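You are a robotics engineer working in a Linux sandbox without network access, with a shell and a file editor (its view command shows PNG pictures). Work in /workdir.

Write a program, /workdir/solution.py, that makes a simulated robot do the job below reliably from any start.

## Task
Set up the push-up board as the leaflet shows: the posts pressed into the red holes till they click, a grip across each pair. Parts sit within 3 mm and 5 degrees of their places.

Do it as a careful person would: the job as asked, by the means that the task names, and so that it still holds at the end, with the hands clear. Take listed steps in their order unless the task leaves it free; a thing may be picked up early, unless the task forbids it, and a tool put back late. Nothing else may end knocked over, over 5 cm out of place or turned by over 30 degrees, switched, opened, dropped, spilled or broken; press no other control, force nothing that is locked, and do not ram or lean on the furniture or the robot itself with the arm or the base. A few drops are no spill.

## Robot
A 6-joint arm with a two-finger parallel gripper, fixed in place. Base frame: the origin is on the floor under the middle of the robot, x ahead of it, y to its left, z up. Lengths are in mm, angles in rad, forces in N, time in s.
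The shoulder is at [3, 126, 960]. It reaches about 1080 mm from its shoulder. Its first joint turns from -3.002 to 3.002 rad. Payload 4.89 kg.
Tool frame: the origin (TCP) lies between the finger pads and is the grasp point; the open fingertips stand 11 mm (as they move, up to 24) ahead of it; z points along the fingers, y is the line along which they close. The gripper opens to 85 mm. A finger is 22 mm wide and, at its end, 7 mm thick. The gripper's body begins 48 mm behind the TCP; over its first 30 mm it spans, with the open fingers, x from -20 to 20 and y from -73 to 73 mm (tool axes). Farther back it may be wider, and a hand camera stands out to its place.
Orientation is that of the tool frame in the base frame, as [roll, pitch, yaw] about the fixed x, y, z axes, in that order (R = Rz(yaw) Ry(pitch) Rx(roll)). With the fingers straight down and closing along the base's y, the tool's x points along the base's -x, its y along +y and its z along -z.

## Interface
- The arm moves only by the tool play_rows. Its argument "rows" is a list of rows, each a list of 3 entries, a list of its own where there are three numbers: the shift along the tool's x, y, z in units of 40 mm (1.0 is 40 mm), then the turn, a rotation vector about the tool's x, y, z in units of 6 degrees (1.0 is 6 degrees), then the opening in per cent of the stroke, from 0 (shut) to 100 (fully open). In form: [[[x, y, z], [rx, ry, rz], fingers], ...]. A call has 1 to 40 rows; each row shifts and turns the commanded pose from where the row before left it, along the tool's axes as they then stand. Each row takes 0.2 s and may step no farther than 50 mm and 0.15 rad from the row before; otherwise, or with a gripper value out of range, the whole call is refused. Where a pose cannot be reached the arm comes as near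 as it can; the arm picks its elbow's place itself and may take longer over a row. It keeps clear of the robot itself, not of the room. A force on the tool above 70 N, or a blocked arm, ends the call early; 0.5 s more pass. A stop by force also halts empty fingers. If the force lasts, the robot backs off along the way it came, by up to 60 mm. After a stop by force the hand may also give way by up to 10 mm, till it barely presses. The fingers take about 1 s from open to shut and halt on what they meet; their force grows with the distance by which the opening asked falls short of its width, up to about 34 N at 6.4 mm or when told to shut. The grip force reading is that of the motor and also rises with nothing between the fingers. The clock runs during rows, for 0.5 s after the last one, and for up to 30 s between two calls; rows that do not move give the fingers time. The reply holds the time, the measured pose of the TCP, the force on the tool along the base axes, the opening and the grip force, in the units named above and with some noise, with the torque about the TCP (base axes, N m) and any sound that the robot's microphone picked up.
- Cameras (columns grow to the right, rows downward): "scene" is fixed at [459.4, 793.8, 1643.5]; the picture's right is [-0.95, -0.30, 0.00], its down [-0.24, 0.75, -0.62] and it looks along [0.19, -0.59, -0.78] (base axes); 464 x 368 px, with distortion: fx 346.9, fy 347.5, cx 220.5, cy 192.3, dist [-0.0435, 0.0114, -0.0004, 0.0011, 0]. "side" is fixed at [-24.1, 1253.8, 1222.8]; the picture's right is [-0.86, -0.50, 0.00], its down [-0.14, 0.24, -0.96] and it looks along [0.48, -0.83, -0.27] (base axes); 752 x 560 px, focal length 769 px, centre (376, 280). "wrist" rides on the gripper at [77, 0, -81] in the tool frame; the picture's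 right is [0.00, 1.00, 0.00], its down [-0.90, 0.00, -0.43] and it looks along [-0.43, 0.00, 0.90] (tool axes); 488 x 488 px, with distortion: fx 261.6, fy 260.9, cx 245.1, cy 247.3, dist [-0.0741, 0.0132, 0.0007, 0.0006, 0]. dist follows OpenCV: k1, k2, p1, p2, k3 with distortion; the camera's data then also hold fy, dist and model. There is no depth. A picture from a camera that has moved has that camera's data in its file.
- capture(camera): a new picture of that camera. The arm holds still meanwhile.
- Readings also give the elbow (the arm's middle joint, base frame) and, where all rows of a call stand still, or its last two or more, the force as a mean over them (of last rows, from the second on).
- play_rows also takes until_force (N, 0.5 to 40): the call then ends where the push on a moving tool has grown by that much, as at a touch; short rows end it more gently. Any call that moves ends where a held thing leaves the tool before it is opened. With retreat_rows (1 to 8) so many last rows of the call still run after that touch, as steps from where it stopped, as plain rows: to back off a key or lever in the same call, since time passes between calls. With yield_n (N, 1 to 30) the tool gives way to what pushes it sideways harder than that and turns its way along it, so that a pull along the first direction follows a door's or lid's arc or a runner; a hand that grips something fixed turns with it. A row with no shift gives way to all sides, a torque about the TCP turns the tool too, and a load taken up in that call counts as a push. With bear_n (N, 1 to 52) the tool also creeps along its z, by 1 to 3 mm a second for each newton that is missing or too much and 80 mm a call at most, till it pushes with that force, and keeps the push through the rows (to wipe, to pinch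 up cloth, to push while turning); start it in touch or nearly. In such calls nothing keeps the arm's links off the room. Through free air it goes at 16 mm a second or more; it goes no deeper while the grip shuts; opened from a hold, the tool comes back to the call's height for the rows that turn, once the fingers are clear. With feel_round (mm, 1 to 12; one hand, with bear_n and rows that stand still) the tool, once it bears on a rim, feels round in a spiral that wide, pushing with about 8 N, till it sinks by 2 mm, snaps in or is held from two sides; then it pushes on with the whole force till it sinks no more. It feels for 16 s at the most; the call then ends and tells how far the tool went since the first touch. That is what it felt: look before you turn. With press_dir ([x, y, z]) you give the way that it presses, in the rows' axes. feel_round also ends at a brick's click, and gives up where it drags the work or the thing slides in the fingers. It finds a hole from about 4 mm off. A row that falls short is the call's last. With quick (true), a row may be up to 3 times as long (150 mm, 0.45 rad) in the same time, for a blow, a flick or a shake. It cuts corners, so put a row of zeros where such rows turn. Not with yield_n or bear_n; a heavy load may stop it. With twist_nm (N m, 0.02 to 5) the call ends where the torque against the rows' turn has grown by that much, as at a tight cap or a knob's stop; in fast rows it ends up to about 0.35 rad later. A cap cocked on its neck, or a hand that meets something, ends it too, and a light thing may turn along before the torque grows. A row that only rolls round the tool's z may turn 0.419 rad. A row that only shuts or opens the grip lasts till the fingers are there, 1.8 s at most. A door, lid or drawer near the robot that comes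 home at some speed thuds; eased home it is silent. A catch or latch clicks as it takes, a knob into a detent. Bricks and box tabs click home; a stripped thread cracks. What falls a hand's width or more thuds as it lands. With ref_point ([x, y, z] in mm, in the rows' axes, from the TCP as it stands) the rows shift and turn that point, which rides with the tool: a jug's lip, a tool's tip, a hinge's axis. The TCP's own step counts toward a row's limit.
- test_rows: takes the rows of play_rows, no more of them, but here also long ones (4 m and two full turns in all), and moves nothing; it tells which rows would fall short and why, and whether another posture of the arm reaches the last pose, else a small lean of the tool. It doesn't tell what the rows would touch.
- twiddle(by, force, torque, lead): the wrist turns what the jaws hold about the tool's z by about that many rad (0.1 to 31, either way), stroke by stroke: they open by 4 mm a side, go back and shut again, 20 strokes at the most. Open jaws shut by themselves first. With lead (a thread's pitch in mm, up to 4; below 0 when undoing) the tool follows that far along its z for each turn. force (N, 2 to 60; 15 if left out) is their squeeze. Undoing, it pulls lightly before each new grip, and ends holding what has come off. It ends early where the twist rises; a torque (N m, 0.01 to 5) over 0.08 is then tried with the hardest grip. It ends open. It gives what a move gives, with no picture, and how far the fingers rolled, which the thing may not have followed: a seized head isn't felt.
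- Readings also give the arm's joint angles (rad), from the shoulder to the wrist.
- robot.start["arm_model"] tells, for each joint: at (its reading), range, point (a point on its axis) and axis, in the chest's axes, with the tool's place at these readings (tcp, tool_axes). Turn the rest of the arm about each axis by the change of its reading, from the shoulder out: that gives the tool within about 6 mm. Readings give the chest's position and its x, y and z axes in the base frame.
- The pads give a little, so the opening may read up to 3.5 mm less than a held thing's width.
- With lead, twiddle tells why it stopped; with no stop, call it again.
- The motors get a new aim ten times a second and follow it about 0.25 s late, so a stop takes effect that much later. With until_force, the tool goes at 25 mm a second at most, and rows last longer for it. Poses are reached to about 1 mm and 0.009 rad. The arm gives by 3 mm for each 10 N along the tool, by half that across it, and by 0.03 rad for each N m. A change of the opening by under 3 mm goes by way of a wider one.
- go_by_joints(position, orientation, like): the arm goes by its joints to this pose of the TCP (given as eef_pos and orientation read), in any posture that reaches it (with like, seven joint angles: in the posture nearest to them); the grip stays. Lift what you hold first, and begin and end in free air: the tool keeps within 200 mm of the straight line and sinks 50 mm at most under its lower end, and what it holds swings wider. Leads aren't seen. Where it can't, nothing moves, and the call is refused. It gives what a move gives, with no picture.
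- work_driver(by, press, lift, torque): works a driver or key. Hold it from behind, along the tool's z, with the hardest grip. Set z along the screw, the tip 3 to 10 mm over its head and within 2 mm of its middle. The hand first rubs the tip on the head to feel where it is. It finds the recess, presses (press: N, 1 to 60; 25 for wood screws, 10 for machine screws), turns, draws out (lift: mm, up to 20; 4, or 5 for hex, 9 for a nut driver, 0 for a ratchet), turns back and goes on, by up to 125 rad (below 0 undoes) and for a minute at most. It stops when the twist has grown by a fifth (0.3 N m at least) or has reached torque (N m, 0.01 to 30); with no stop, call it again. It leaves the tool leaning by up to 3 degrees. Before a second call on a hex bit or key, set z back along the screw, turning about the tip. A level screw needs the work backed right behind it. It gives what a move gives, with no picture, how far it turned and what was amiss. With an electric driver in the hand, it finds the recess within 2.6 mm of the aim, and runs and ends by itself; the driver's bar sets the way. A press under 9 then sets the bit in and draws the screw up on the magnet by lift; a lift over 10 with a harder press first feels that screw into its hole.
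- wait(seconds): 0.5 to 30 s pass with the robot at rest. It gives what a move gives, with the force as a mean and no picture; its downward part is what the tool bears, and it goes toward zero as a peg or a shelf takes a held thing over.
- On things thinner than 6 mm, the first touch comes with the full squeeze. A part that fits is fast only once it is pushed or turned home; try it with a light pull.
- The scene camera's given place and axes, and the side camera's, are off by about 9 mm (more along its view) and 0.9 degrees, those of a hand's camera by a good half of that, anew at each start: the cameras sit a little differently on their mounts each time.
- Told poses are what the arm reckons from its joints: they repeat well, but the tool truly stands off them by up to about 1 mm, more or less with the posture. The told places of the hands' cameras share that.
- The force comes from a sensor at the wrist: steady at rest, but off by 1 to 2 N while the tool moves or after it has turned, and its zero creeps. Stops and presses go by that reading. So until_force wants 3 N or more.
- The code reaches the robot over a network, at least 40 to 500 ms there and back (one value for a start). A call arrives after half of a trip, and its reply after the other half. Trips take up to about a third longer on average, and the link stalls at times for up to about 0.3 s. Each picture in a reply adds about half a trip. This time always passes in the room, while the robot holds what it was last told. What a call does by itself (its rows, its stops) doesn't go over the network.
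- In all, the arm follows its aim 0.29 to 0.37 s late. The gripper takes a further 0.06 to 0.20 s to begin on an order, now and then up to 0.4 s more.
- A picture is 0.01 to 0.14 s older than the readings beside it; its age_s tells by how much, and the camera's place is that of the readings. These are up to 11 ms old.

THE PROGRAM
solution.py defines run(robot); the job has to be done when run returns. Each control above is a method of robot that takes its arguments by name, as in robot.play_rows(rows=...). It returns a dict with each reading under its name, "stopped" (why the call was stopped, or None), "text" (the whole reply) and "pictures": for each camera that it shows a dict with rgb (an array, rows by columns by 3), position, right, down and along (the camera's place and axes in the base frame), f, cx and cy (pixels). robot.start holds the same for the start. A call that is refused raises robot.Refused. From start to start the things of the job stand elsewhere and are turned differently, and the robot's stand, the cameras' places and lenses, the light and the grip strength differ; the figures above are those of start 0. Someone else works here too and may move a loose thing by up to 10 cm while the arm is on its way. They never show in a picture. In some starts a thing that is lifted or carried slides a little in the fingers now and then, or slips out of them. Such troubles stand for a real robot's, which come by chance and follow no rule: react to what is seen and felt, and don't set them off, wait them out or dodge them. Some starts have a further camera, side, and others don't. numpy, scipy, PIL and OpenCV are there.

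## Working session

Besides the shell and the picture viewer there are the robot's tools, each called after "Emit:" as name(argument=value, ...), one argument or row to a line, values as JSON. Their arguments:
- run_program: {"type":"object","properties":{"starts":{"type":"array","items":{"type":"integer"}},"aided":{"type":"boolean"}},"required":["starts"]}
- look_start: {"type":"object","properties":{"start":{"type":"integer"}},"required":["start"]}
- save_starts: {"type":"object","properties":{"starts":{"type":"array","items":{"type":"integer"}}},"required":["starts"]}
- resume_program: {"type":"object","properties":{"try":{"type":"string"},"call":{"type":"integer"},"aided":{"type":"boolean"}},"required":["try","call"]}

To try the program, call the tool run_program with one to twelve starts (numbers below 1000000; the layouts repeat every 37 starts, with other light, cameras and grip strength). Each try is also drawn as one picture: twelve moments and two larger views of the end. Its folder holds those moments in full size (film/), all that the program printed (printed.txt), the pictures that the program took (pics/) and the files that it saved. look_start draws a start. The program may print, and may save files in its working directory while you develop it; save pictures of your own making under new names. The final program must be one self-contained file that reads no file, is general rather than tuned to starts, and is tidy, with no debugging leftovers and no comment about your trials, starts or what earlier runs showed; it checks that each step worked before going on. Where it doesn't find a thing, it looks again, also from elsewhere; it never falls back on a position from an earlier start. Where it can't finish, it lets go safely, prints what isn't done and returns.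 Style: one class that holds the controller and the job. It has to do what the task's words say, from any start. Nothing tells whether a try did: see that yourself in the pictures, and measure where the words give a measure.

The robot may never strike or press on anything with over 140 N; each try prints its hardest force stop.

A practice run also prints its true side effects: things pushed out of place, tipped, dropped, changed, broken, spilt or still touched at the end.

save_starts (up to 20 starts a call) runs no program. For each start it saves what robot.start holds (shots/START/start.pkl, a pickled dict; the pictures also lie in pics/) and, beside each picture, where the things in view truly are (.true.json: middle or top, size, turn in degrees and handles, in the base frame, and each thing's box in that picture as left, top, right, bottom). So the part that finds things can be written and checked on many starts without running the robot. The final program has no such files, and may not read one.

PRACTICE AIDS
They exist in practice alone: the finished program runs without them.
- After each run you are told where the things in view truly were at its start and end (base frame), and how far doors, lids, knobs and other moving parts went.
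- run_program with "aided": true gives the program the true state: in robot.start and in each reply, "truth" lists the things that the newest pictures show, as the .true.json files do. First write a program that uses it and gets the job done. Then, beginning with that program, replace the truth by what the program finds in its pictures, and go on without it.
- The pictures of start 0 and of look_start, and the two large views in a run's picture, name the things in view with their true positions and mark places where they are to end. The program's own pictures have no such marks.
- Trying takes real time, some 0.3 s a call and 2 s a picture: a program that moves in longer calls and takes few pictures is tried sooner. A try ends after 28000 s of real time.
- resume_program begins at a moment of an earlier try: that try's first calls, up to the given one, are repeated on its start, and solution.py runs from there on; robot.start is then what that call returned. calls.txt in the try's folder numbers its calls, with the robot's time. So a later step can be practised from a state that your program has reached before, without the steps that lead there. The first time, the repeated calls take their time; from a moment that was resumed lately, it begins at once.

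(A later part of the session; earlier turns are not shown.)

View /workdir/v/a.png

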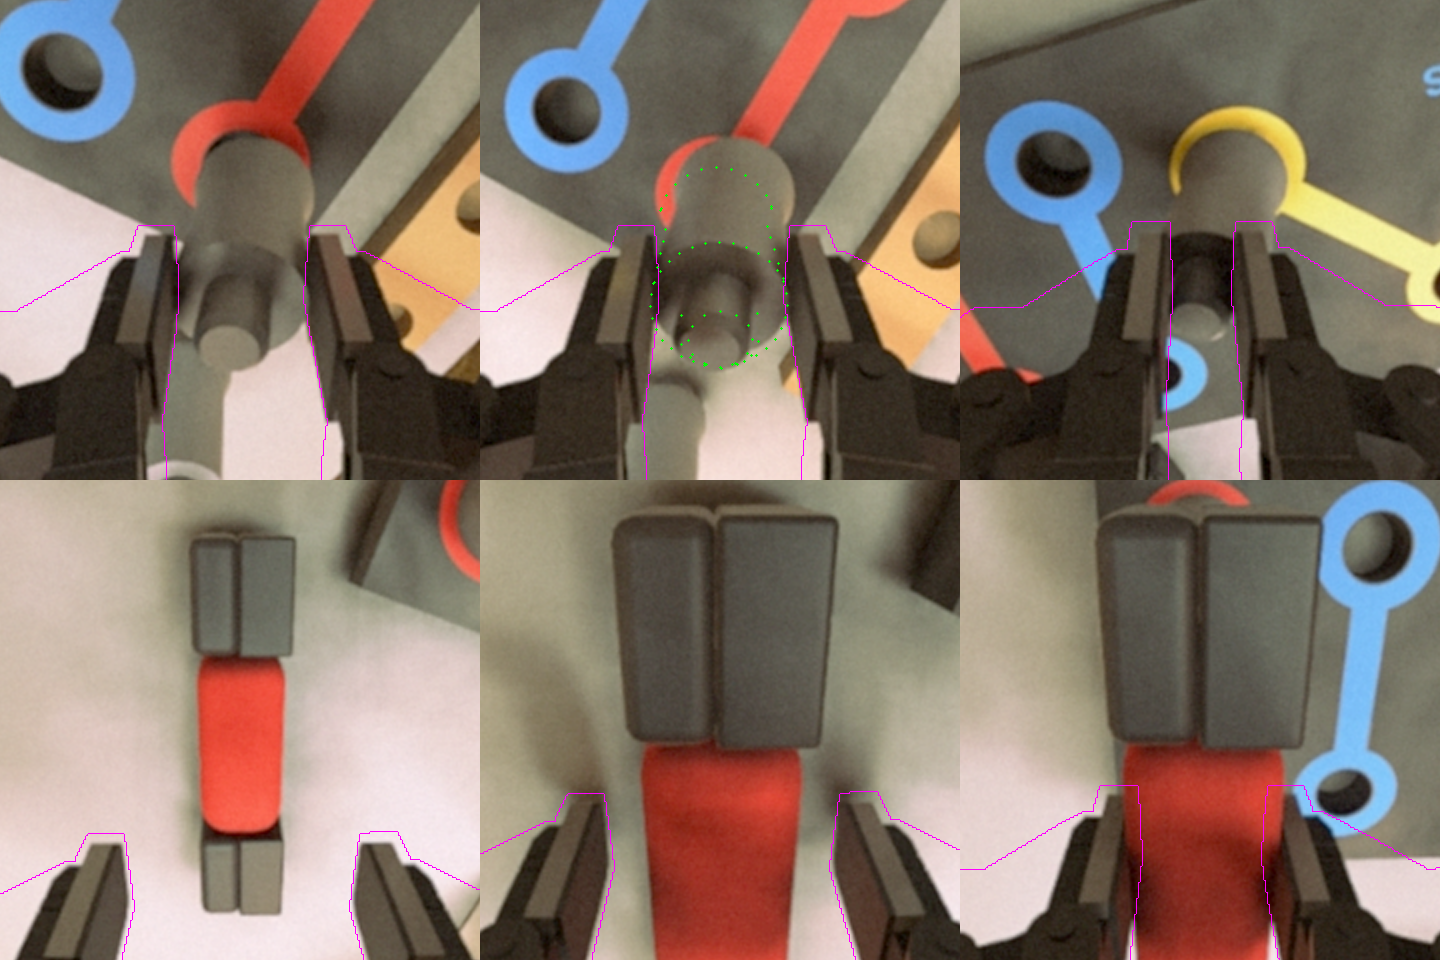

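```bash
cd /workdir && ls && wc -l src/*.py && cat src/a_head.py src/b_geo.py
```

```text
__pycache__
base.py
build.sh
c11.npy
crop.py
dump.py
ex.py
final.py
lib.py
pics
runs
sheet.py
shots
solution.py
src
src_v1
start0
summ.py
t1.py
t10.py
t11.py
t12.py
t13.py
t14.py
t2.py
t3.py
t4.py
t5.py
t6.py
t7.py
t8.py
t9.py
v
   42 src/a_head.py
   50 src/b_geo.py
  451 src/c_vision.py
   93 src/d_arm.py
  135 src/e_parts.py
  644 src/f_job.py
   65 src/z_dev.py
 1480 total
"""Sets up the push-up board: two posts in each pair of red holes, a grip across each pair.

Things are found by matching their edges in the wrist camera's pictures. Poses are 4 x 4
matrices in the base frame; lengths are in mm, angles in rad.
"""
from itertools import product
from types import SimpleNamespace

import cv2
import numpy as np
from scipy.ndimage import maximum_filter
from scipy.optimize import least_squares
from scipy.spatial.transform import Rotation

X, Y, Z = np.eye(3)
DOWN = np.diag([-1.0, 1.0, -1.0, 1.0])     # fingers down, the hand camera on the -x side
STROKE = 85.0
TABLE_DEPTH = 620.0     # how far behind the table's front edge things are sought

# Board: origin in the middle of its top, y along it, x toward the leaflet.
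BOARD_SIZE = np.array([190.0, 560.0, 24.0])
RINGS = np.array([(x, side * y, 0.0) for side in (1, -1) for x, y in (
    (55, 242.7), (-55, 242.7), (55, 174.8), (-55, 174.8), (43.9, 35), (-33.9, 112.5))])
RING_COLOURS = ['red', 'red', 'blue', 'blue', 'yellow', 'yellow'] * 2
RING_RADIUS, HOLE_RADIUS = 24.6, 13.0

# Post: origin at the end of its peg, z toward its spigot; the profile is (z, radius).
POST_PROFILE = np.array([(0, 10.5), (2, 12.3), (18, 12.3), (18.01, 19), (24, 19), (30, 16),
                         (74, 16), (74.01, 8.5), (85.7, 8.5), (88, 6.6)])
POST_LENGTH, PEG_LENGTH, SHOULDER, POST_WIDTH = 88.0, 18.0, 74.0, 35.5
POST_LYING_TILT = np.radians(93.4)      # it rests on its flange and its shoulder

# Grip: origin in its middle, x along it, the sockets facing -z.
GRIP_HALF = np.array([74.0, 17.0, 17.0])
GRIP_BOXES = np.array([     # middle, half size and rounding of the socket block, its cap, the bar
    (55, 0, -8.5, 18.5, 16.7, 8.5, 1), (55, 0, 8.5, 18.8, 16.8, 8.5, 4.3),
    (0, 0, -1, 36.5, 16.2, 16, 9)])
GRIP_WIDTH = 34.0

# Leaflet: origin in the middle of its front bottom edge, x toward its back.
LEAFLET_WIDTH, LEAFLET_LENGTH, LEAFLET_DEPTH, LEAFLET_LEAN = 420.0, 305.0, 193.0, np.radians(30)


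# ---------------------------------------------------------------- geometry

def pose(position=(0, 0, 0), rotation=(0, 0, 0)):
    """A pose from a position and a rotation vector or matrix."""
    result = np.eye(4)
    rotation = np.asarray(rotation, float)
    result[:3, :3] = rotation if rotation.ndim == 2 else cv2.Rodrigues(rotation)[0]
    result[:3, 3] = position
    return result


def turn(axis, angle):
    return pose(rotation=np.asarray(axis, float) * angle)


def inverse(frame):
    return pose(-frame[:3, 3] @ frame[:3, :3], frame[:3, :3].T)


def apply(frame, points):
    return np.asarray(points, float) @ frame[:3, :3].T + frame[:3, 3]


def unit(vectors):
    return vectors / np.maximum(np.linalg.norm(vectors, axis=-1, keepdims=True), 1e-9)


def rotation_vector(frame):
    return Rotation.from_matrix(frame[:3, :3]).as_rotvec()


def heading(vector):
    return np.arctan2(vector[1], vector[0])


def box_distance(points, half):
    """Signed distance from a box about the origin."""
    beyond = np.abs(points) - half
    return np.linalg.norm(np.maximum(beyond, 0), axis=-1) + np.minimum(beyond.max(-1), 0)


def box_corners(low, high):
    return np.array(list(product(*zip(low, high))), float)


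def fingertip(opening):
    """How far the fingertips stand ahead of the TCP."""
    return np.interp(opening, [0, 20, 40, 60, 85], [24, 23.7, 22, 18.5, 11])
```

```bash
cd /workdir && cat src/c_vision.py src/d_arm.py
```

```text
# ---------------------------------------------------------------- pictures

def make_view(picture):
    """A picture with its camera, its sharp-edge gradients and a mask of what may be used."""
    rgb = np.ascontiguousarray(picture['rgb'][..., :3])
    axes = np.array([picture['right'], picture['down'], picture['along']], float).T
    told = pose(picture['position'], Rotation.from_matrix(axes).as_matrix())
    tone = np.log(rgb.astype(np.float32) + 40)
    band = cv2.GaussianBlur(tone, (0, 0), 0.8) - 0.85 * cv2.GaussianBlur(tone, (0, 0), 2.4)
    slope = [cv2.Sobel(band, cv2.CV_32F, *order, scale=0.125) for order in ((1, 0), (0, 1))]
    noise = max(np.percentile(np.linalg.norm(np.dstack(slope), axis=2), 30), 0.002)
    return SimpleNamespace(
        rgb=rgb, told=told, pose=told, colours=None,
        slope=[s / np.float32(noise) for s in slope],
        focal=np.array([picture['f'], picture.get('fy', picture['f'])], float),
        centre=np.array([picture['cx'], picture['cy']], float),
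        dist=np.asarray(picture.get('dist', np.zeros(5)), float),
        free=np.pad(np.ones(np.subtract(rgb.shape[:2], 8), np.uint8), 4))


def pixels(view, points):
    """Where points given in the camera's frame show; those far out of view land outside."""
    flat = points[..., :2] / np.maximum(points[..., 2:], 1e-3)
    x, y = flat[..., 0], flat[..., 1]
    r2 = np.minimum(x * x + y * y, 3.0)
    k1, k2, p1, p2, k3 = view.dist
    skew = np.stack([2 * p1 * x * y + p2 * (r2 + 2 * x * x),
                     2 * p2 * x * y + p1 * (r2 + 2 * y * y)], -1) * (r2 < 3)[..., None]
    bent = flat * (1 + r2 * (k1 + r2 * (k2 + r2 * k3)))[..., None] + skew
    return np.clip(view.centre + view.focal * bent, -3000, 3000)


def project(view, points):
    return pixels(view, apply(inverse(view.pose), points))


def on_level(view, spots, height):
    """Where the rays through these pixels meet a level plane."""
    lens = np.array([[view.focal[0], 0, view.centre[0]], [0, view.focal[1], view.centre[1]], Z])
    flat = cv2.undistortPoints(np.asarray(spots, float).reshape(-1, 1, 2), lens, view.dist)[:, 0]
    rays = np.c_[flat, np.ones(len(flat))] @ view.pose[:3, :3].T
    eye = view.pose[:3, 3]
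    return eye + rays * ((height - eye[2]) / np.minimum(rays[:, 2:], -1e-3))


def sample(image, spots, method=cv2.INTER_LINEAR):
    spots = np.asarray(spots, np.float32)
    if spots.ndim == 2:
        return sample(image, spots[None], method)[0]
    return cv2.remap(image, spots[..., 0], spots[..., 1], method)


def cover(view, mask, points):
    """Clears the mask where the hull of these points shows."""
    points = apply(inverse(view.pose), points)
    points = ((points[:, None] * [[[[0.75]]], [[[1.0]]], [[[0.5]]]]
               + points * [[[[0.25]]], [[[0.0]]], [[[0.5]]]]).reshape(-1, 3))
    points = points[points[:, 2] > 5]
    if len(points) > 2:
        cv2.fillConvexPoly(mask, cv2.convexHull(np.rint(pixels(view, points)).astype(np.int32)), 0)


def masked(view, outlines):
    """The view without what these sets of points hide."""
    copy = SimpleNamespace(**vars(view))
    copy.free = view.free.copy()
    for outline in outlines:
        cover(copy, copy.free, outline)
    return copy


def hide_gripper(view, hand, opening):
    gap, tip = opening / 2, fingertip(opening)
    parts = [box_corners((-11.5, gap - 0.3, tip - 39), (11, gap + 8, tip)),
             np.r_[box_corners((-9, gap + 5, tip - 8), (9, gap + 11, tip - 8)),
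                   box_corners((-15, gap, tip - 55), (15, gap + 27, tip - 38))],
             np.r_[box_corners((-20, gap - 1, tip - 54), (20, gap + 30, tip - 40)),
                   box_corners((-20, 8, -75), (20, 75, -75))],
             box_corners((-20, 0, -80), (26, 36, -57))]
    for part, side in product(parts, (1, -1)):
        cover(view, view.free, apply(hand, part * [1, side, 1]))


def balanced(view):
    """The picture with the colour cast taken out, going by its bright, pale parts."""
    rgb = cv2.GaussianBlur(view.rgb, (0, 0), 0.7).astype(np.float32) + 1
    values = rgb[view.free > 0][::7]
    values = values[values.min(1) > np.percentile(values.min(1), 80)]
    spread = np.ptp(values, axis=1) / values.max(1)
    white = np.median(values[spread <= np.median(spread)], axis=0)
    return rgb * np.clip(white.mean() / white, 0.8, 1.25) / white.mean()


def colour_mask(view, colour):
    if view.colours is None:
        hue, saturation, value = cv2.split(cv2.cvtColor(balanced(view), cv2.COLOR_RGB2HSV))
        vivid = (saturation > 0.33) & (value > 0.25)
        view.colours = {'red': vivid & ((hue < 16) | (hue > 340)),
                        'wood': vivid & (hue > 20) & (hue < 45) & (value > 0.45),
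                        'yellow': vivid & (hue > 35) & (hue < 75) & (value > 0.55),
                        'blue': vivid & (hue > 185) & (hue < 240),
                        'grey': saturation < 0.42}
    return view.colours[colour] * view.free


def colour_share(views, colour, points):
    """For each point, the share of the views showing it in which it has the colour."""
    hits, looks = np.zeros((2,) + points.shape[:-1])
    for view in views:
        spots = project(view, points)
        hits += sample(colour_mask(view, colour), spots, cv2.INTER_NEAREST)
        looks += sample(view.free, spots, cv2.INTER_NEAREST)
    return np.ma.masked_where(looks == 0, hits / np.maximum(looks, 1))


# ---------------------------------------------------------------- edge models
# Each takes the eye in the thing's frame and gives the visible edge points and their tangents.

def circle(centre, radius, angles):
    out = np.c_[np.cos(angles), np.sin(angles), np.zeros(len(angles))]
    return centre + radius * out, np.c_[-out[:, 1], out[:, 0], out[:, 2]]


def segment(start, end, spacing):
    start, end = np.asarray(start, float), np.asarray(end, float)
    count = max(int(np.linalg.norm(end - start) / spacing), 1)
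    shares = (np.arange(count)[:, None] + 0.5) / count
    return start + shares * (end - start), np.tile(unit(end - start), (count, 1))


def gather(edges, eye=None, inside=None):
    """Joins edges, leaving out the points that the thing itself hides."""
    points, tangents = (np.concatenate(part) for part in zip(*edges))
    if inside is None:
        return points, tangents
    steps = np.array([2.5, 5, 8, 12, 17, 23, 31, 42, 56, 75])[:, None, None]
    seen = ~inside(points + steps * unit(eye - points)).any(0)
    return points[seen], tangents[seen]


def inside_post(points):
    radius = np.interp(points[..., 2], *POST_PROFILE.T, left=0, right=0)
    return np.hypot(points[..., 0], points[..., 1]) < radius - 0.4


def post_edges(eye):
    toward, distance = heading(eye), np.hypot(eye[0], eye[1])
    edges = []
    for index, count in ((0, 12), (3, 24), (6, 32), (9, 12)):
        height, radius = POST_PROFILE[index]
        edges.append(circle(height * Z, radius, np.arange(count) * 2 * np.pi / count))
    if eye[2] - POST_LENGTH > 1.2 * distance:
        height, radius = POST_PROFILE[8]
        edges.append(circle(height * Z, radius, toward + np.pi + np.linspace(-1.3, 1.3, 7)))
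    for index, side in product((1, 3, 5, 7), (1, -1)):
        (low, radius), (high, _) = POST_PROFILE[index:index + 2]
        if distance > 1.3 * radius:
            angle = toward + side * np.arccos(radius / distance)
            out = radius * np.array([np.cos(angle), np.sin(angle), 0])
            slant = distance / np.hypot(distance, eye[2] - low)
            edges.append(segment(out + low * Z, out + high * Z, 3.2 / max(slant, 0.2)))
    return gather(edges, eye, inside_post)


def inside_grip(points):
    folded = np.concatenate([np.abs(points[..., :1]), points[..., 1:]], -1)
    return np.any([box_distance(folded - box[:3], box[3:6] - box[6]) < box[6] - 0.3
                   for box in GRIP_BOXES], axis=0)


def grip_edges(eye):
    boxes = np.r_[GRIP_BOXES, GRIP_BOXES[:2] * [-1, 1, 1, 1, 1, 1, 1]]
    edges = []
    for along, first, second in product(range(3), (1, -1), (1, -1)):
        line, one, other = np.roll(np.eye(3), -along, axis=0) * [[1], [first], [second]]
        halves = boxes[:, 3:6] - boxes[:, 6:]
        centres = boxes[:, :3] + (one + other) * halves
        outs = unit(np.cross(line, centres - eye))
        centres += boxes[:, 6:] * outs * np.sign(outs @ one)[:, None]
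        for index in np.flatnonzero((outs @ one) * (outs @ other) > 0):
            reach = line * halves[index]
            edges.append(segment(centres[index] - reach, centres[index] + reach, 3.5))
    return gather(edges, eye, inside_grip)


def board_edges(eye):
    angles = np.linspace(0.55, 2 * np.pi - 0.55, 30)
    return gather([circle(ring, RING_RADIUS, heading(RINGS[index ^ 1] - ring) + angles)
                   for index, ring in enumerate(RINGS)])


def leaflet_sheet():
    """The printed sheet's frame within the leaflet's: x to the left, y up the slope."""
    slope = np.sin(LEAFLET_LEAN) * X + np.cos(LEAFLET_LEAN) * Z
    return pose(rotation=np.c_[Y, slope, np.cross(Y, slope)])


def leaflet_edges(eye):
    side, top = LEAFLET_WIDTH / 2, LEAFLET_LENGTH
    lines = [(-side, 0, side, 0), (-side, top, side, top), (-side, 0, -side, top),
             (side, 0, side, top), (-202, 143, 202, 143), (-202, 276, 202, 276),
             (101, 8, 101, 276), (0, 143, 0, 276), (-101, 143, -101, 276), (-51, 8, -51, 143),
             (-57, 44, -196, 44), (-57, 91, -196, 91), (-57, 44, -57, 91), (-196, 44, -196, 91)]
    sheet = leaflet_sheet()
    return gather([segment(*apply(sheet, [(a, b, 0), (c, d, 0)]), 16) for a, b, c, d in lines])


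def leaflet_hull(leaflet):
    side = LEAFLET_WIDTH / 2
    corners = np.r_[apply(leaflet_sheet(), [(side, LEAFLET_LENGTH, 0), (-side, LEAFLET_LENGTH, 0)]),
                    box_corners((0, -side, 0), (LEAFLET_DEPTH, side, 0))[::2]]
    return apply(leaflet, corners)


# ---------------------------------------------------------------- matching

def match_edges(view, seen_as, edges, reach):
    """Seeks the model's edges across their length, up to `reach` pixels off.

    seen_as is the thing's pose in the camera's frame. Gives the model's points, the edges'
    normals, the pixels found, how far off they lie and how sure each find is (0 to 1).
    """
    points, tangents = edges(inverse(seen_as)[:3, 3])
    spots = pixels(view, apply(seen_as, points))
    usable = sample(view.free, spots, cv2.INTER_NEAREST) > 0
    if usable.sum() < 4:
        return None
    points, tangents, spots = points[usable], tangents[usable], spots[usable]
    along = unit(pixels(view, apply(seen_as, points + 0.2 * tangents)) - spots)
    normals = along[:, ::-1] * [1, -1]
    offsets = np.arange(-reach - 0.5, reach + 0.51, 0.5)
    lines = spots[:, None] + offsets[:, None] * normals[:, None]
    dx, dy = (sum(sample(slope, lines + shift * along[:, None], cv2.INTER_CUBIC)
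                  for shift in (-1.2, 0, 1.2)) / 3 for slope in view.slope)
    across, lengthwise = (np.linalg.norm(dx * way[:, :1, None] + dy * way[:, 1:, None], axis=2)
                          for way in (normals, along))
    before, here, after = across[:, :-2], across[:, 1:-1], across[:, 2:]
    strength = np.maximum(here - 1.5 * lengthwise[:, 1:-1], 0)
    sure = (here >= before) * (here >= after) * strength ** 2 / (strength ** 2 + 2.0)
    sure *= here > 0.35 * maximum_filter(across, (1, 11))[:, 1:-1]
    merit = sure * (strength + 1) ** 0.2 * np.exp(-0.5 * (offsets[1:-1] / reach) ** 2)
    best = (np.arange(len(points)), merit.argmax(1))
    bend = np.minimum(before[best] - 2 * here[best] + after[best], -1e-6)
    off = offsets[1:-1][best[1]] + np.clip(0.25 * (before[best] - after[best]) / bend, -0.3, 0.3)
    return SimpleNamespace(points=points, tangents=tangents, normals=normals, off=off, sure=sure[best],
                           found=spots + off[:, None] * normals)


def fit_edges(views, edges, seen_as, spread, reaches, values=None):
    """Fits parameters, expected within `spread` of zero, to the edges in the views."""
    spread = np.asarray(spread, float)
    values = np.zeros(len(spread)) if values is None else values
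    for reach in reaches:
        normal, pull = np.eye(len(spread)), -values / spread
        for view in views:
            match = match_edges(view, seen_as(values, view), edges, reach)
            if match is None:
                continue
            trials = values + np.r_[np.zeros((1, len(spread))), np.diag(spread * 1e-3)]
            misses = np.array([((pixels(view, apply(seen_as(trial, view), match.points))
                                 - match.found) * match.normals).sum(1) for trial in trials])
            slopes = (misses[1:] - misses[0]) / 1e-3
            weights = match.sure / (1 + (misses[0] / (0.35 * reach)) ** 2) ** 2
            normal += (slopes * weights) @ slopes.T
            pull -= (slopes * weights) @ misses[0]
        values = values + spread * np.linalg.solve(normal, pull)
    return values


def support(views, edges, frame, axis=X):
    """The share of the model's visible edges that the views bear out, and their number.

    The edges along the axis and those across it count alike, however many there are of each.
    """
    borne, counts = np.zeros((2, 2))
    for view in views:
        match = match_edges(view, inverse(view.pose) @ frame, edges, 2.0)
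        if match is not None:
            group = (np.abs(match.tangents @ axis) > 0.7).astype(int)
            borne += np.bincount(group, match.sure * np.exp(-0.5 * (match.off / 0.9) ** 2), 2)
            counts += np.bincount(group, minlength=2)
    return np.sqrt(np.prod(borne / (counts + 4))), counts.sum()


def fit_pose(views, edges, frame, spread, about=None, reaches=(5, 4, 3, 2, 2, 1.5)):
    """Refines a pose; spread is that of its shift and turn along the axes of `about`."""
    about = pose(frame[:3, 3]) if about is None else about
    local, spread = inverse(about) @ frame, np.asarray(spread, float)
    free = np.eye(6)[spread > 0]

    def moved(values):
        change = values @ free
        return about @ pose(change[:3], change[3:]) @ local

    return moved(fit_edges(views, edges, lambda values, view: inverse(view.pose) @ moved(values),
                           spread[spread > 0], reaches))


def level_grid(area, height, step):
    xs, ys = np.arange(area[0], area[1], step), np.arange(area[2], area[3], step)
    return np.dstack([*np.meshgrid(xs, ys, indexing='ij'), np.full((len(xs), len(ys)), height)])


def edge_field(view, area, height, step, blur):
    """Edge directions (as doubled angles) and the view's mask, both laid onto a level plane."""
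    tensor = ((view.slope[0] + 1j * view.slope[1]) ** 2).sum(2)
    energy = cv2.GaussianBlur(np.abs(tensor).astype(np.float32), (0, 0), 1.3)
    field = tensor / (np.maximum(np.abs(tensor), 1.3 * energy) + 3.0) * view.free
    field = cv2.GaussianBlur(np.dstack([field.real, field.imag]).astype(np.float32), (0, 0), blur)
    spots = project(view, level_grid(area, height, step))
    field = sample(field, spots) @ [1, 1j]
    way = np.sqrt(field)
    way = sum(factor * (way.real * change[..., 0] + way.imag * change[..., 1])
              for factor, change in zip((1, 1j), np.gradient(spots, axis=(0, 1))))
    field = np.abs(field) * np.exp(2j * np.angle(way))
    return field.astype(np.complex64), sample(view.free, spots, cv2.INTER_NEAREST)


def scan(views, edges, stances, area, level, count, step=4.0, blur=1.2):
    """The best poses in the area for a thing in any of the stances, its edges near this level."""
    grain, border, cell = 1.5, 450.0, 25
    wide = np.add(area, [-border, border, -border, border])
    fields = [edge_field(view, wide, level, grain, blur) for view in views]
    places = level_grid(area, 0.0, step)
    scores = np.zeros((len(stances),) + places.shape[:2])
    for i, j in product(*(range(0, size, cell) for size in places.shape[:2])):
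        patch = places[i:i + cell, j:j + cell]
        middle = patch.mean((0, 1))
        shifts = patch[:, 0, 0] - middle[0], patch[0, :, 1] - middle[1]
        probes = patch[::4, ::4].reshape(-1, 3) + level * Z
        showing = [(view, field) for view, field in zip(views, fields)
                   if sample(view.free, project(view, probes), cv2.INTER_NEAREST).any()]
        for index, stance in enumerate(stances):
            frame = pose(middle) @ stance
            total, number = np.zeros((2,) + patch.shape[:2])
            for view, (field, usable) in showing:
                eye = view.pose[:3, 3]
                points, tangents = edges(apply(inverse(frame), eye))
                rays, tangents = apply(frame, points) - eye, tangents @ frame[:3, :3].T
                scale = (level - eye[2]) / np.minimum(rays[:, 2], -1)
                ways = (tangents - rays * tangents[:, 2:] / np.minimum(rays[:, 2:], -1)) @ [1, 1j, 0]
                rows, columns = (np.clip(np.rint(
                    (eye[k] + scale[:, None] * (rays[:, k:k + 1] + shifts[k]) - wide[2 * k]) / grain
                ), 0, field.shape[k] - 1).astype(np.int32) for k in (0, 1))
                flat = (rows[:, :, None] * field.shape[1] + columns[:, None]).reshape(len(rays), -1)
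                wanted = -np.exp(-2j * np.angle(ways)).astype(np.complex64)
                total += (wanted @ field.take(flat)).real.reshape(total.shape)
                number += usable.take(flat).sum(0).reshape(total.shape)
            scores[index, i:i + cell, j:j + cell] = total / (number + 60)
    best = scores.max(0)
    peaks = np.argwhere(best == maximum_filter(best, 5))
    peaks = peaks[np.argsort(-best[tuple(peaks.T)])[:count]]
    return [pose(places[i, j]) @ stances[scores[:, i, j].argmax()] for i, j in peaks]


def spot_board(view, height):
    """The board's rough pose from the holes in its coloured rings, and how many agree."""
    holes = []
    for colour in sorted(set(RING_COLOURS)):
        contours, nesting = cv2.findContours(colour_mask(view, colour), cv2.RETR_CCOMP,
                                             cv2.CHAIN_APPROX_NONE)
        for contour, links in zip(contours, nesting[0] if contours else []):
            if links[3] >= 0 and len(contour) >= 6:
                shape = cv2.moments(on_level(view, contour, height)[:, :2].astype(np.float32))
                if 0.35 < shape['m00'] / (np.pi * HOLE_RADIUS ** 2) < 2.2:
                    holes.append((colour, complex(shape['m10'], shape['m01']) / shape['m00']))
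    model = RINGS @ [1, 1j, 0]
    pairs = np.array([(ring, spot) for ring, name in zip(model, RING_COLOURS)
                      for colour, spot in holes if colour == name]).reshape(-1, 2)
    best = np.zeros(len(pairs), bool)
    for (ring, spot), (ring2, spot2) in product(pairs, pairs):
        if abs(ring2 - ring) > 100 and abs(abs((spot2 - spot) / (ring2 - ring)) - 1) < 0.12:
            factor = (spot2 - spot) / (ring2 - ring)
            agree = np.abs(spot + factor * (pairs[:, 0] - ring) - pairs[:, 1]) < 9
            best = agree if agree.sum() > best.sum() else best
    if best.sum() < 5:
        return None, 0
    rings, spots = pairs[best].T
    angle = np.angle(np.vdot(rings - rings.mean(), spots - spots.mean()))
    middle = spots.mean() - np.exp(1j * angle) * rings.mean()
    return pose((middle.real, middle.imag, height), angle * Z), best.sum()


def calibrate(views, board):
    """The hand camera's true place on its mount and the board's pose, from several views."""
    def seen_as(values, view):
        return (inverse(view.told @ pose(values[:3], values[3:6]))
                @ board @ pose(values[6:9], values[9] * Z))

    sightings = []
    for view in views:
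        rough = spot_board(view, board[2, 3])[0]
        if rough is not None:
            spots = project(view, apply(fit_pose([view], board_edges, rough, [6] * 3 + [0.02] * 3), RINGS))
            shown = sample(view.free, spots, cv2.INTER_NEAREST) > 0
            sightings.append((view, RINGS[shown], spots[shown]))
    spread = np.array([3, 3, 6, 0.01, 0.01, 0.01, 30, 30, 10, 0.05])
    values = least_squares(lambda values: np.concatenate(
        [values / spread] + [(pixels(view, apply(seen_as(values, view), rings)) - spots).ravel()
                             for view, rings, spots in sightings]),
        np.zeros(len(spread)), loss='soft_l1', x_scale=spread).x
    values = fit_edges(views, board_edges, seen_as, spread, (3, 2, 2, 1.5), values)
    return pose(values[:3], values[3:6]), board @ pose(values[6:9], values[9] * Z)


def spot_grips(view, height):
    """Rough poses of grips, from red patches of the size of a grip's bar."""
    red = cv2.morphologyEx(colour_mask(view, 'red'), cv2.MORPH_OPEN, np.ones((3, 3)))
    found = []
    for contour in cv2.findContours(red, cv2.RETR_EXTERNAL, cv2.CHAIN_APPROX_NONE)[0]:
        outline = on_level(view, contour, height)[:, :2].astype(np.float32)
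        shape = cv2.moments(outline)
        if 1100 < shape['m00'] < 4500 and shape['m00'] > 0.8 * cv2.contourArea(cv2.convexHull(outline)):
            angle = 0.5 * np.arctan2(2 * shape['mu11'], shape['mu20'] - shape['mu02'])
            found.append(pose((shape['m10'] / shape['m00'], shape['m01'] / shape['m00'], height), angle * Z))
    return found


def table_edges(views, board):
    """The table top's front edge and its two ends, as (x, low y, high y)."""
    middle, step = board[:3, 3], 2.0
    area = np.add(middle[[0, 0, 1, 1]], [-450, 250, -900, 700])
    hull = apply(board, box_corners(-BOARD_SIZE / 2 - 10, BOARD_SIZE / 2 + 10) - BOARD_SIZE[2] / 2 * Z)
    field, looks = np.sum([edge_field(masked(view, [hull]), area, middle[2] - BOARD_SIZE[2], step, 1)
                           for view in views], 0).real
    grid = level_grid(area, middle[2], step) - middle
    limits = []
    for axis, side in ((0, -1), (1, -1), (1, 1)):
        near = np.abs(grid[..., 1 - axis]) < (400, 190)[axis]
        straightness = (1, -1)[axis] * (field * near).sum(1 - axis) / ((looks * near).sum(1 - axis) + 50)
        outward = side * grid[..., axis].mean(1 - axis)
        straightness[outward < BOARD_SIZE[axis] / 2] = 0
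        limits.append(middle[axis] + side * outward[straightness >= 0.85 * straightness.max()].max())
    return tuple(limits)


def spot_rack(views, area, height):
    """The wooden rack's pose and half size, or None."""
    grid = level_grid(area, height, 2.0)
    wood = (colour_share(views, 'wood', grid).filled(0) > 0.55).astype(np.uint8)
    wood = cv2.morphologyEx(cv2.morphologyEx(wood, cv2.MORPH_OPEN, np.ones((3, 3))),
                            cv2.MORPH_CLOSE, np.ones((15, 15)))
    contours = cv2.findContours(wood, cv2.RETR_EXTERNAL, cv2.CHAIN_APPROX_NONE)[0]
    for contour in sorted(contours, key=cv2.contourArea, reverse=True):
        outline = grid[contour[:, 0, 1], contour[:, 0, 0], :2].astype(np.float32)
        middle, size, angle = cv2.minAreaRect(outline)
        if 30 < min(size) < 75 and max(size) > 120:
            return pose((*middle, height), np.radians(angle) * Z), np.array(size) / 2 + 1
    return None


# ---------------------------------------------------------------- the arm's shape

def measure_arm(start, hand):
    """The links' sizes, from the joints' axes as they stand at the start."""
    model, chest = start['arm_model'], pose(start['chest position'], np.transpose(start['chest axes']))
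    points, axes = apply(chest, model['point']), np.array(model['axis']) @ chest[:3, :3].T
    left = axes[1]
    arm = SimpleNamespace(
        base=np.r_[points[0, :2], points[1, 2]],
        upper=np.linalg.norm(np.cross(points[3] - points[1], left)),
        fore=np.linalg.norm(np.cross(points[4] - points[3], left)),
        fore_offset=(points[4] - points[0]) @ left, offset=(points[5] - points[0]) @ left,
        wrist=abs((points[6] - points[5]) @ axes[5]),
        hand=(apply(chest, model['tcp']) - points[5]) @ hand[:3, 2],
        roll_limit=min(np.abs(model['range'][6])) - 0.12, roll_zero=0.0)
    arm.roll_zero = model['at'][6] - wrist_roll(arm, hand[None])[0]
    return arm


def wrist_axes(arm, positions, pointing):
    """The wrist's centre, the arm's left and the way from the second wrist joint to the centre."""
    centres = positions - arm.hand * pointing
    flat = (centres - arm.base) @ [1, 1j, 0]
    swing = np.angle(flat) - np.arcsin(np.minimum(arm.offset / np.abs(flat), 1))
    left = np.c_[-np.sin(swing), np.cos(swing), np.zeros(len(swing))]
    return centres, left, unit(np.cross(pointing, left))


def wrist_roll(arm, hands):
    """The last joint's angle for these poses of the hand."""
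    ahead = wrist_axes(arm, hands[:, :3, 3], hands[:, :3, 2])[2]
    along_x, along_y = np.einsum('ni,nij->jn', ahead, hands[:, :3, :2])
    return (np.arctan2(-along_y, along_x) + arm.roll_zero + np.pi) % (2 * np.pi) - np.pi


def arm_balls(arm, hands):
    """Balls that cover the wrist and forearm, their radii, and the reach that is left."""
    centres, left, ahead = wrist_axes(arm, hands[:, :3, 3], hands[:, :3, 2])
    second = centres - arm.wrist * ahead
    first = second - (arm.offset - arm.fore_offset) * left
    shoulder = arm.base + arm.fore_offset * left
    span = np.linalg.norm(first - shoulder, axis=1, keepdims=True)
    way = (first - shoulder) / span
    along = np.minimum((arm.upper ** 2 - arm.fore ** 2 + span ** 2) / (2 * span), arm.upper)
    elbow = shoulder + along * way + np.sqrt(arm.upper ** 2 - along ** 2) * np.cross(way, left)
    links = [(centres - 25 * hands[:, :3, 2], centres + 45 * hands[:, :3, 2], 3, 52),
             (second - 25 * ahead, centres, 4, 52), (first - 35 * left, second, 5, 52),
             (elbow, first, 9, 54), (elbow - 30 * left, elbow + 160 * left, 4, 75)]
    balls = np.concatenate([np.linspace(one, other, count, axis=1) for one, other, count, _ in links], 1)
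    radii = np.concatenate([np.full(count, radius) for _, _, count, radius in links])
    return balls, radii, arm.upper + arm.fore - span[:, 0]


def gripper_balls(opening):
    """Balls (x, y, z, radius) that cover the gripper and its camera, in the tool frame."""
    gap, tip = opening / 2, fingertip(opening)
    finger = ([(x, gap + y, tip - 0.5, 0.5) for x in (-10.5, 10.5) for y in (0.5, 6.5)]
              + [(x, gap + 3.5, tip - back, 4) for x in (-7, 0, 7) for back in (4, 12, 22, 33)]
              + [(0, gap + 7, tip - 18, 8), (0, gap + 11, tip - 31, 11), (0, gap + 14, tip - 46, 15),
                 (0, gap + 13, tip - 64, 20), (0, gap / 2 + 32, -78, 22), (0, 45, -102, 22),
                 (0, 14, -70, 22)])
    body = [(0, 0, -97, 42), (0, 0, -128, 45), (0, 0, -160, 45),
            (83, 0, -94, 31), (55, 0, -114, 18), (-38, 0, -112, 26)]
    return np.r_[finger, np.multiply(finger, [1, -1, 1, 1]), body]


def sweep(arm, start, end, step, straight=False):
    """Poses from after start to end, close enough together for one row each.

    Unless straight, the hand rolls the way round that keeps the last joint in its range.
    """
    ends = np.array([start, end])
    relative = rotation_vector(inverse(start) @ end)
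    count = max(int(np.ceil(np.linalg.norm(end[:3, 3] - start[:3, 3]) / step)), 1)
    while True:
        shares = np.linspace(0, 1, count + 1)[:, None]
        hands = np.tile(np.eye(4), (count + 1, 1, 1))
        hands[:, :3, 3] = start[:3, 3] + shares * (end - start)[:3, 3]
        if straight:
            hands[:, :3, :3] = start[:3, :3] @ Rotation.from_rotvec(shares * relative).as_matrix()
        else:
            pointing = unit(start[:3, 2] + shares * (end - start)[:3, 2])
            roll = np.linspace(*wrist_roll(arm, ends), count + 1)[:, None] - arm.roll_zero
            ahead = wrist_axes(arm, hands[:, :3, 3], pointing)[2]
            across = np.cos(roll) * ahead + np.sin(roll) * np.cross(pointing, ahead)
            hands[:, :3, :3] = np.stack([across, np.cross(pointing, across), pointing], -1)
        cosines = (np.einsum('nij,nij->n', hands[1:, :3, :3], hands[:-1, :3, :3]) - 1) / 2
        largest = np.arccos(np.clip(cosines.min(), -1, 1))
        if largest < 0.14:
            return hands[1:]
        count = max(count + 1, int(min(largest / 0.14, 8) * count))
```

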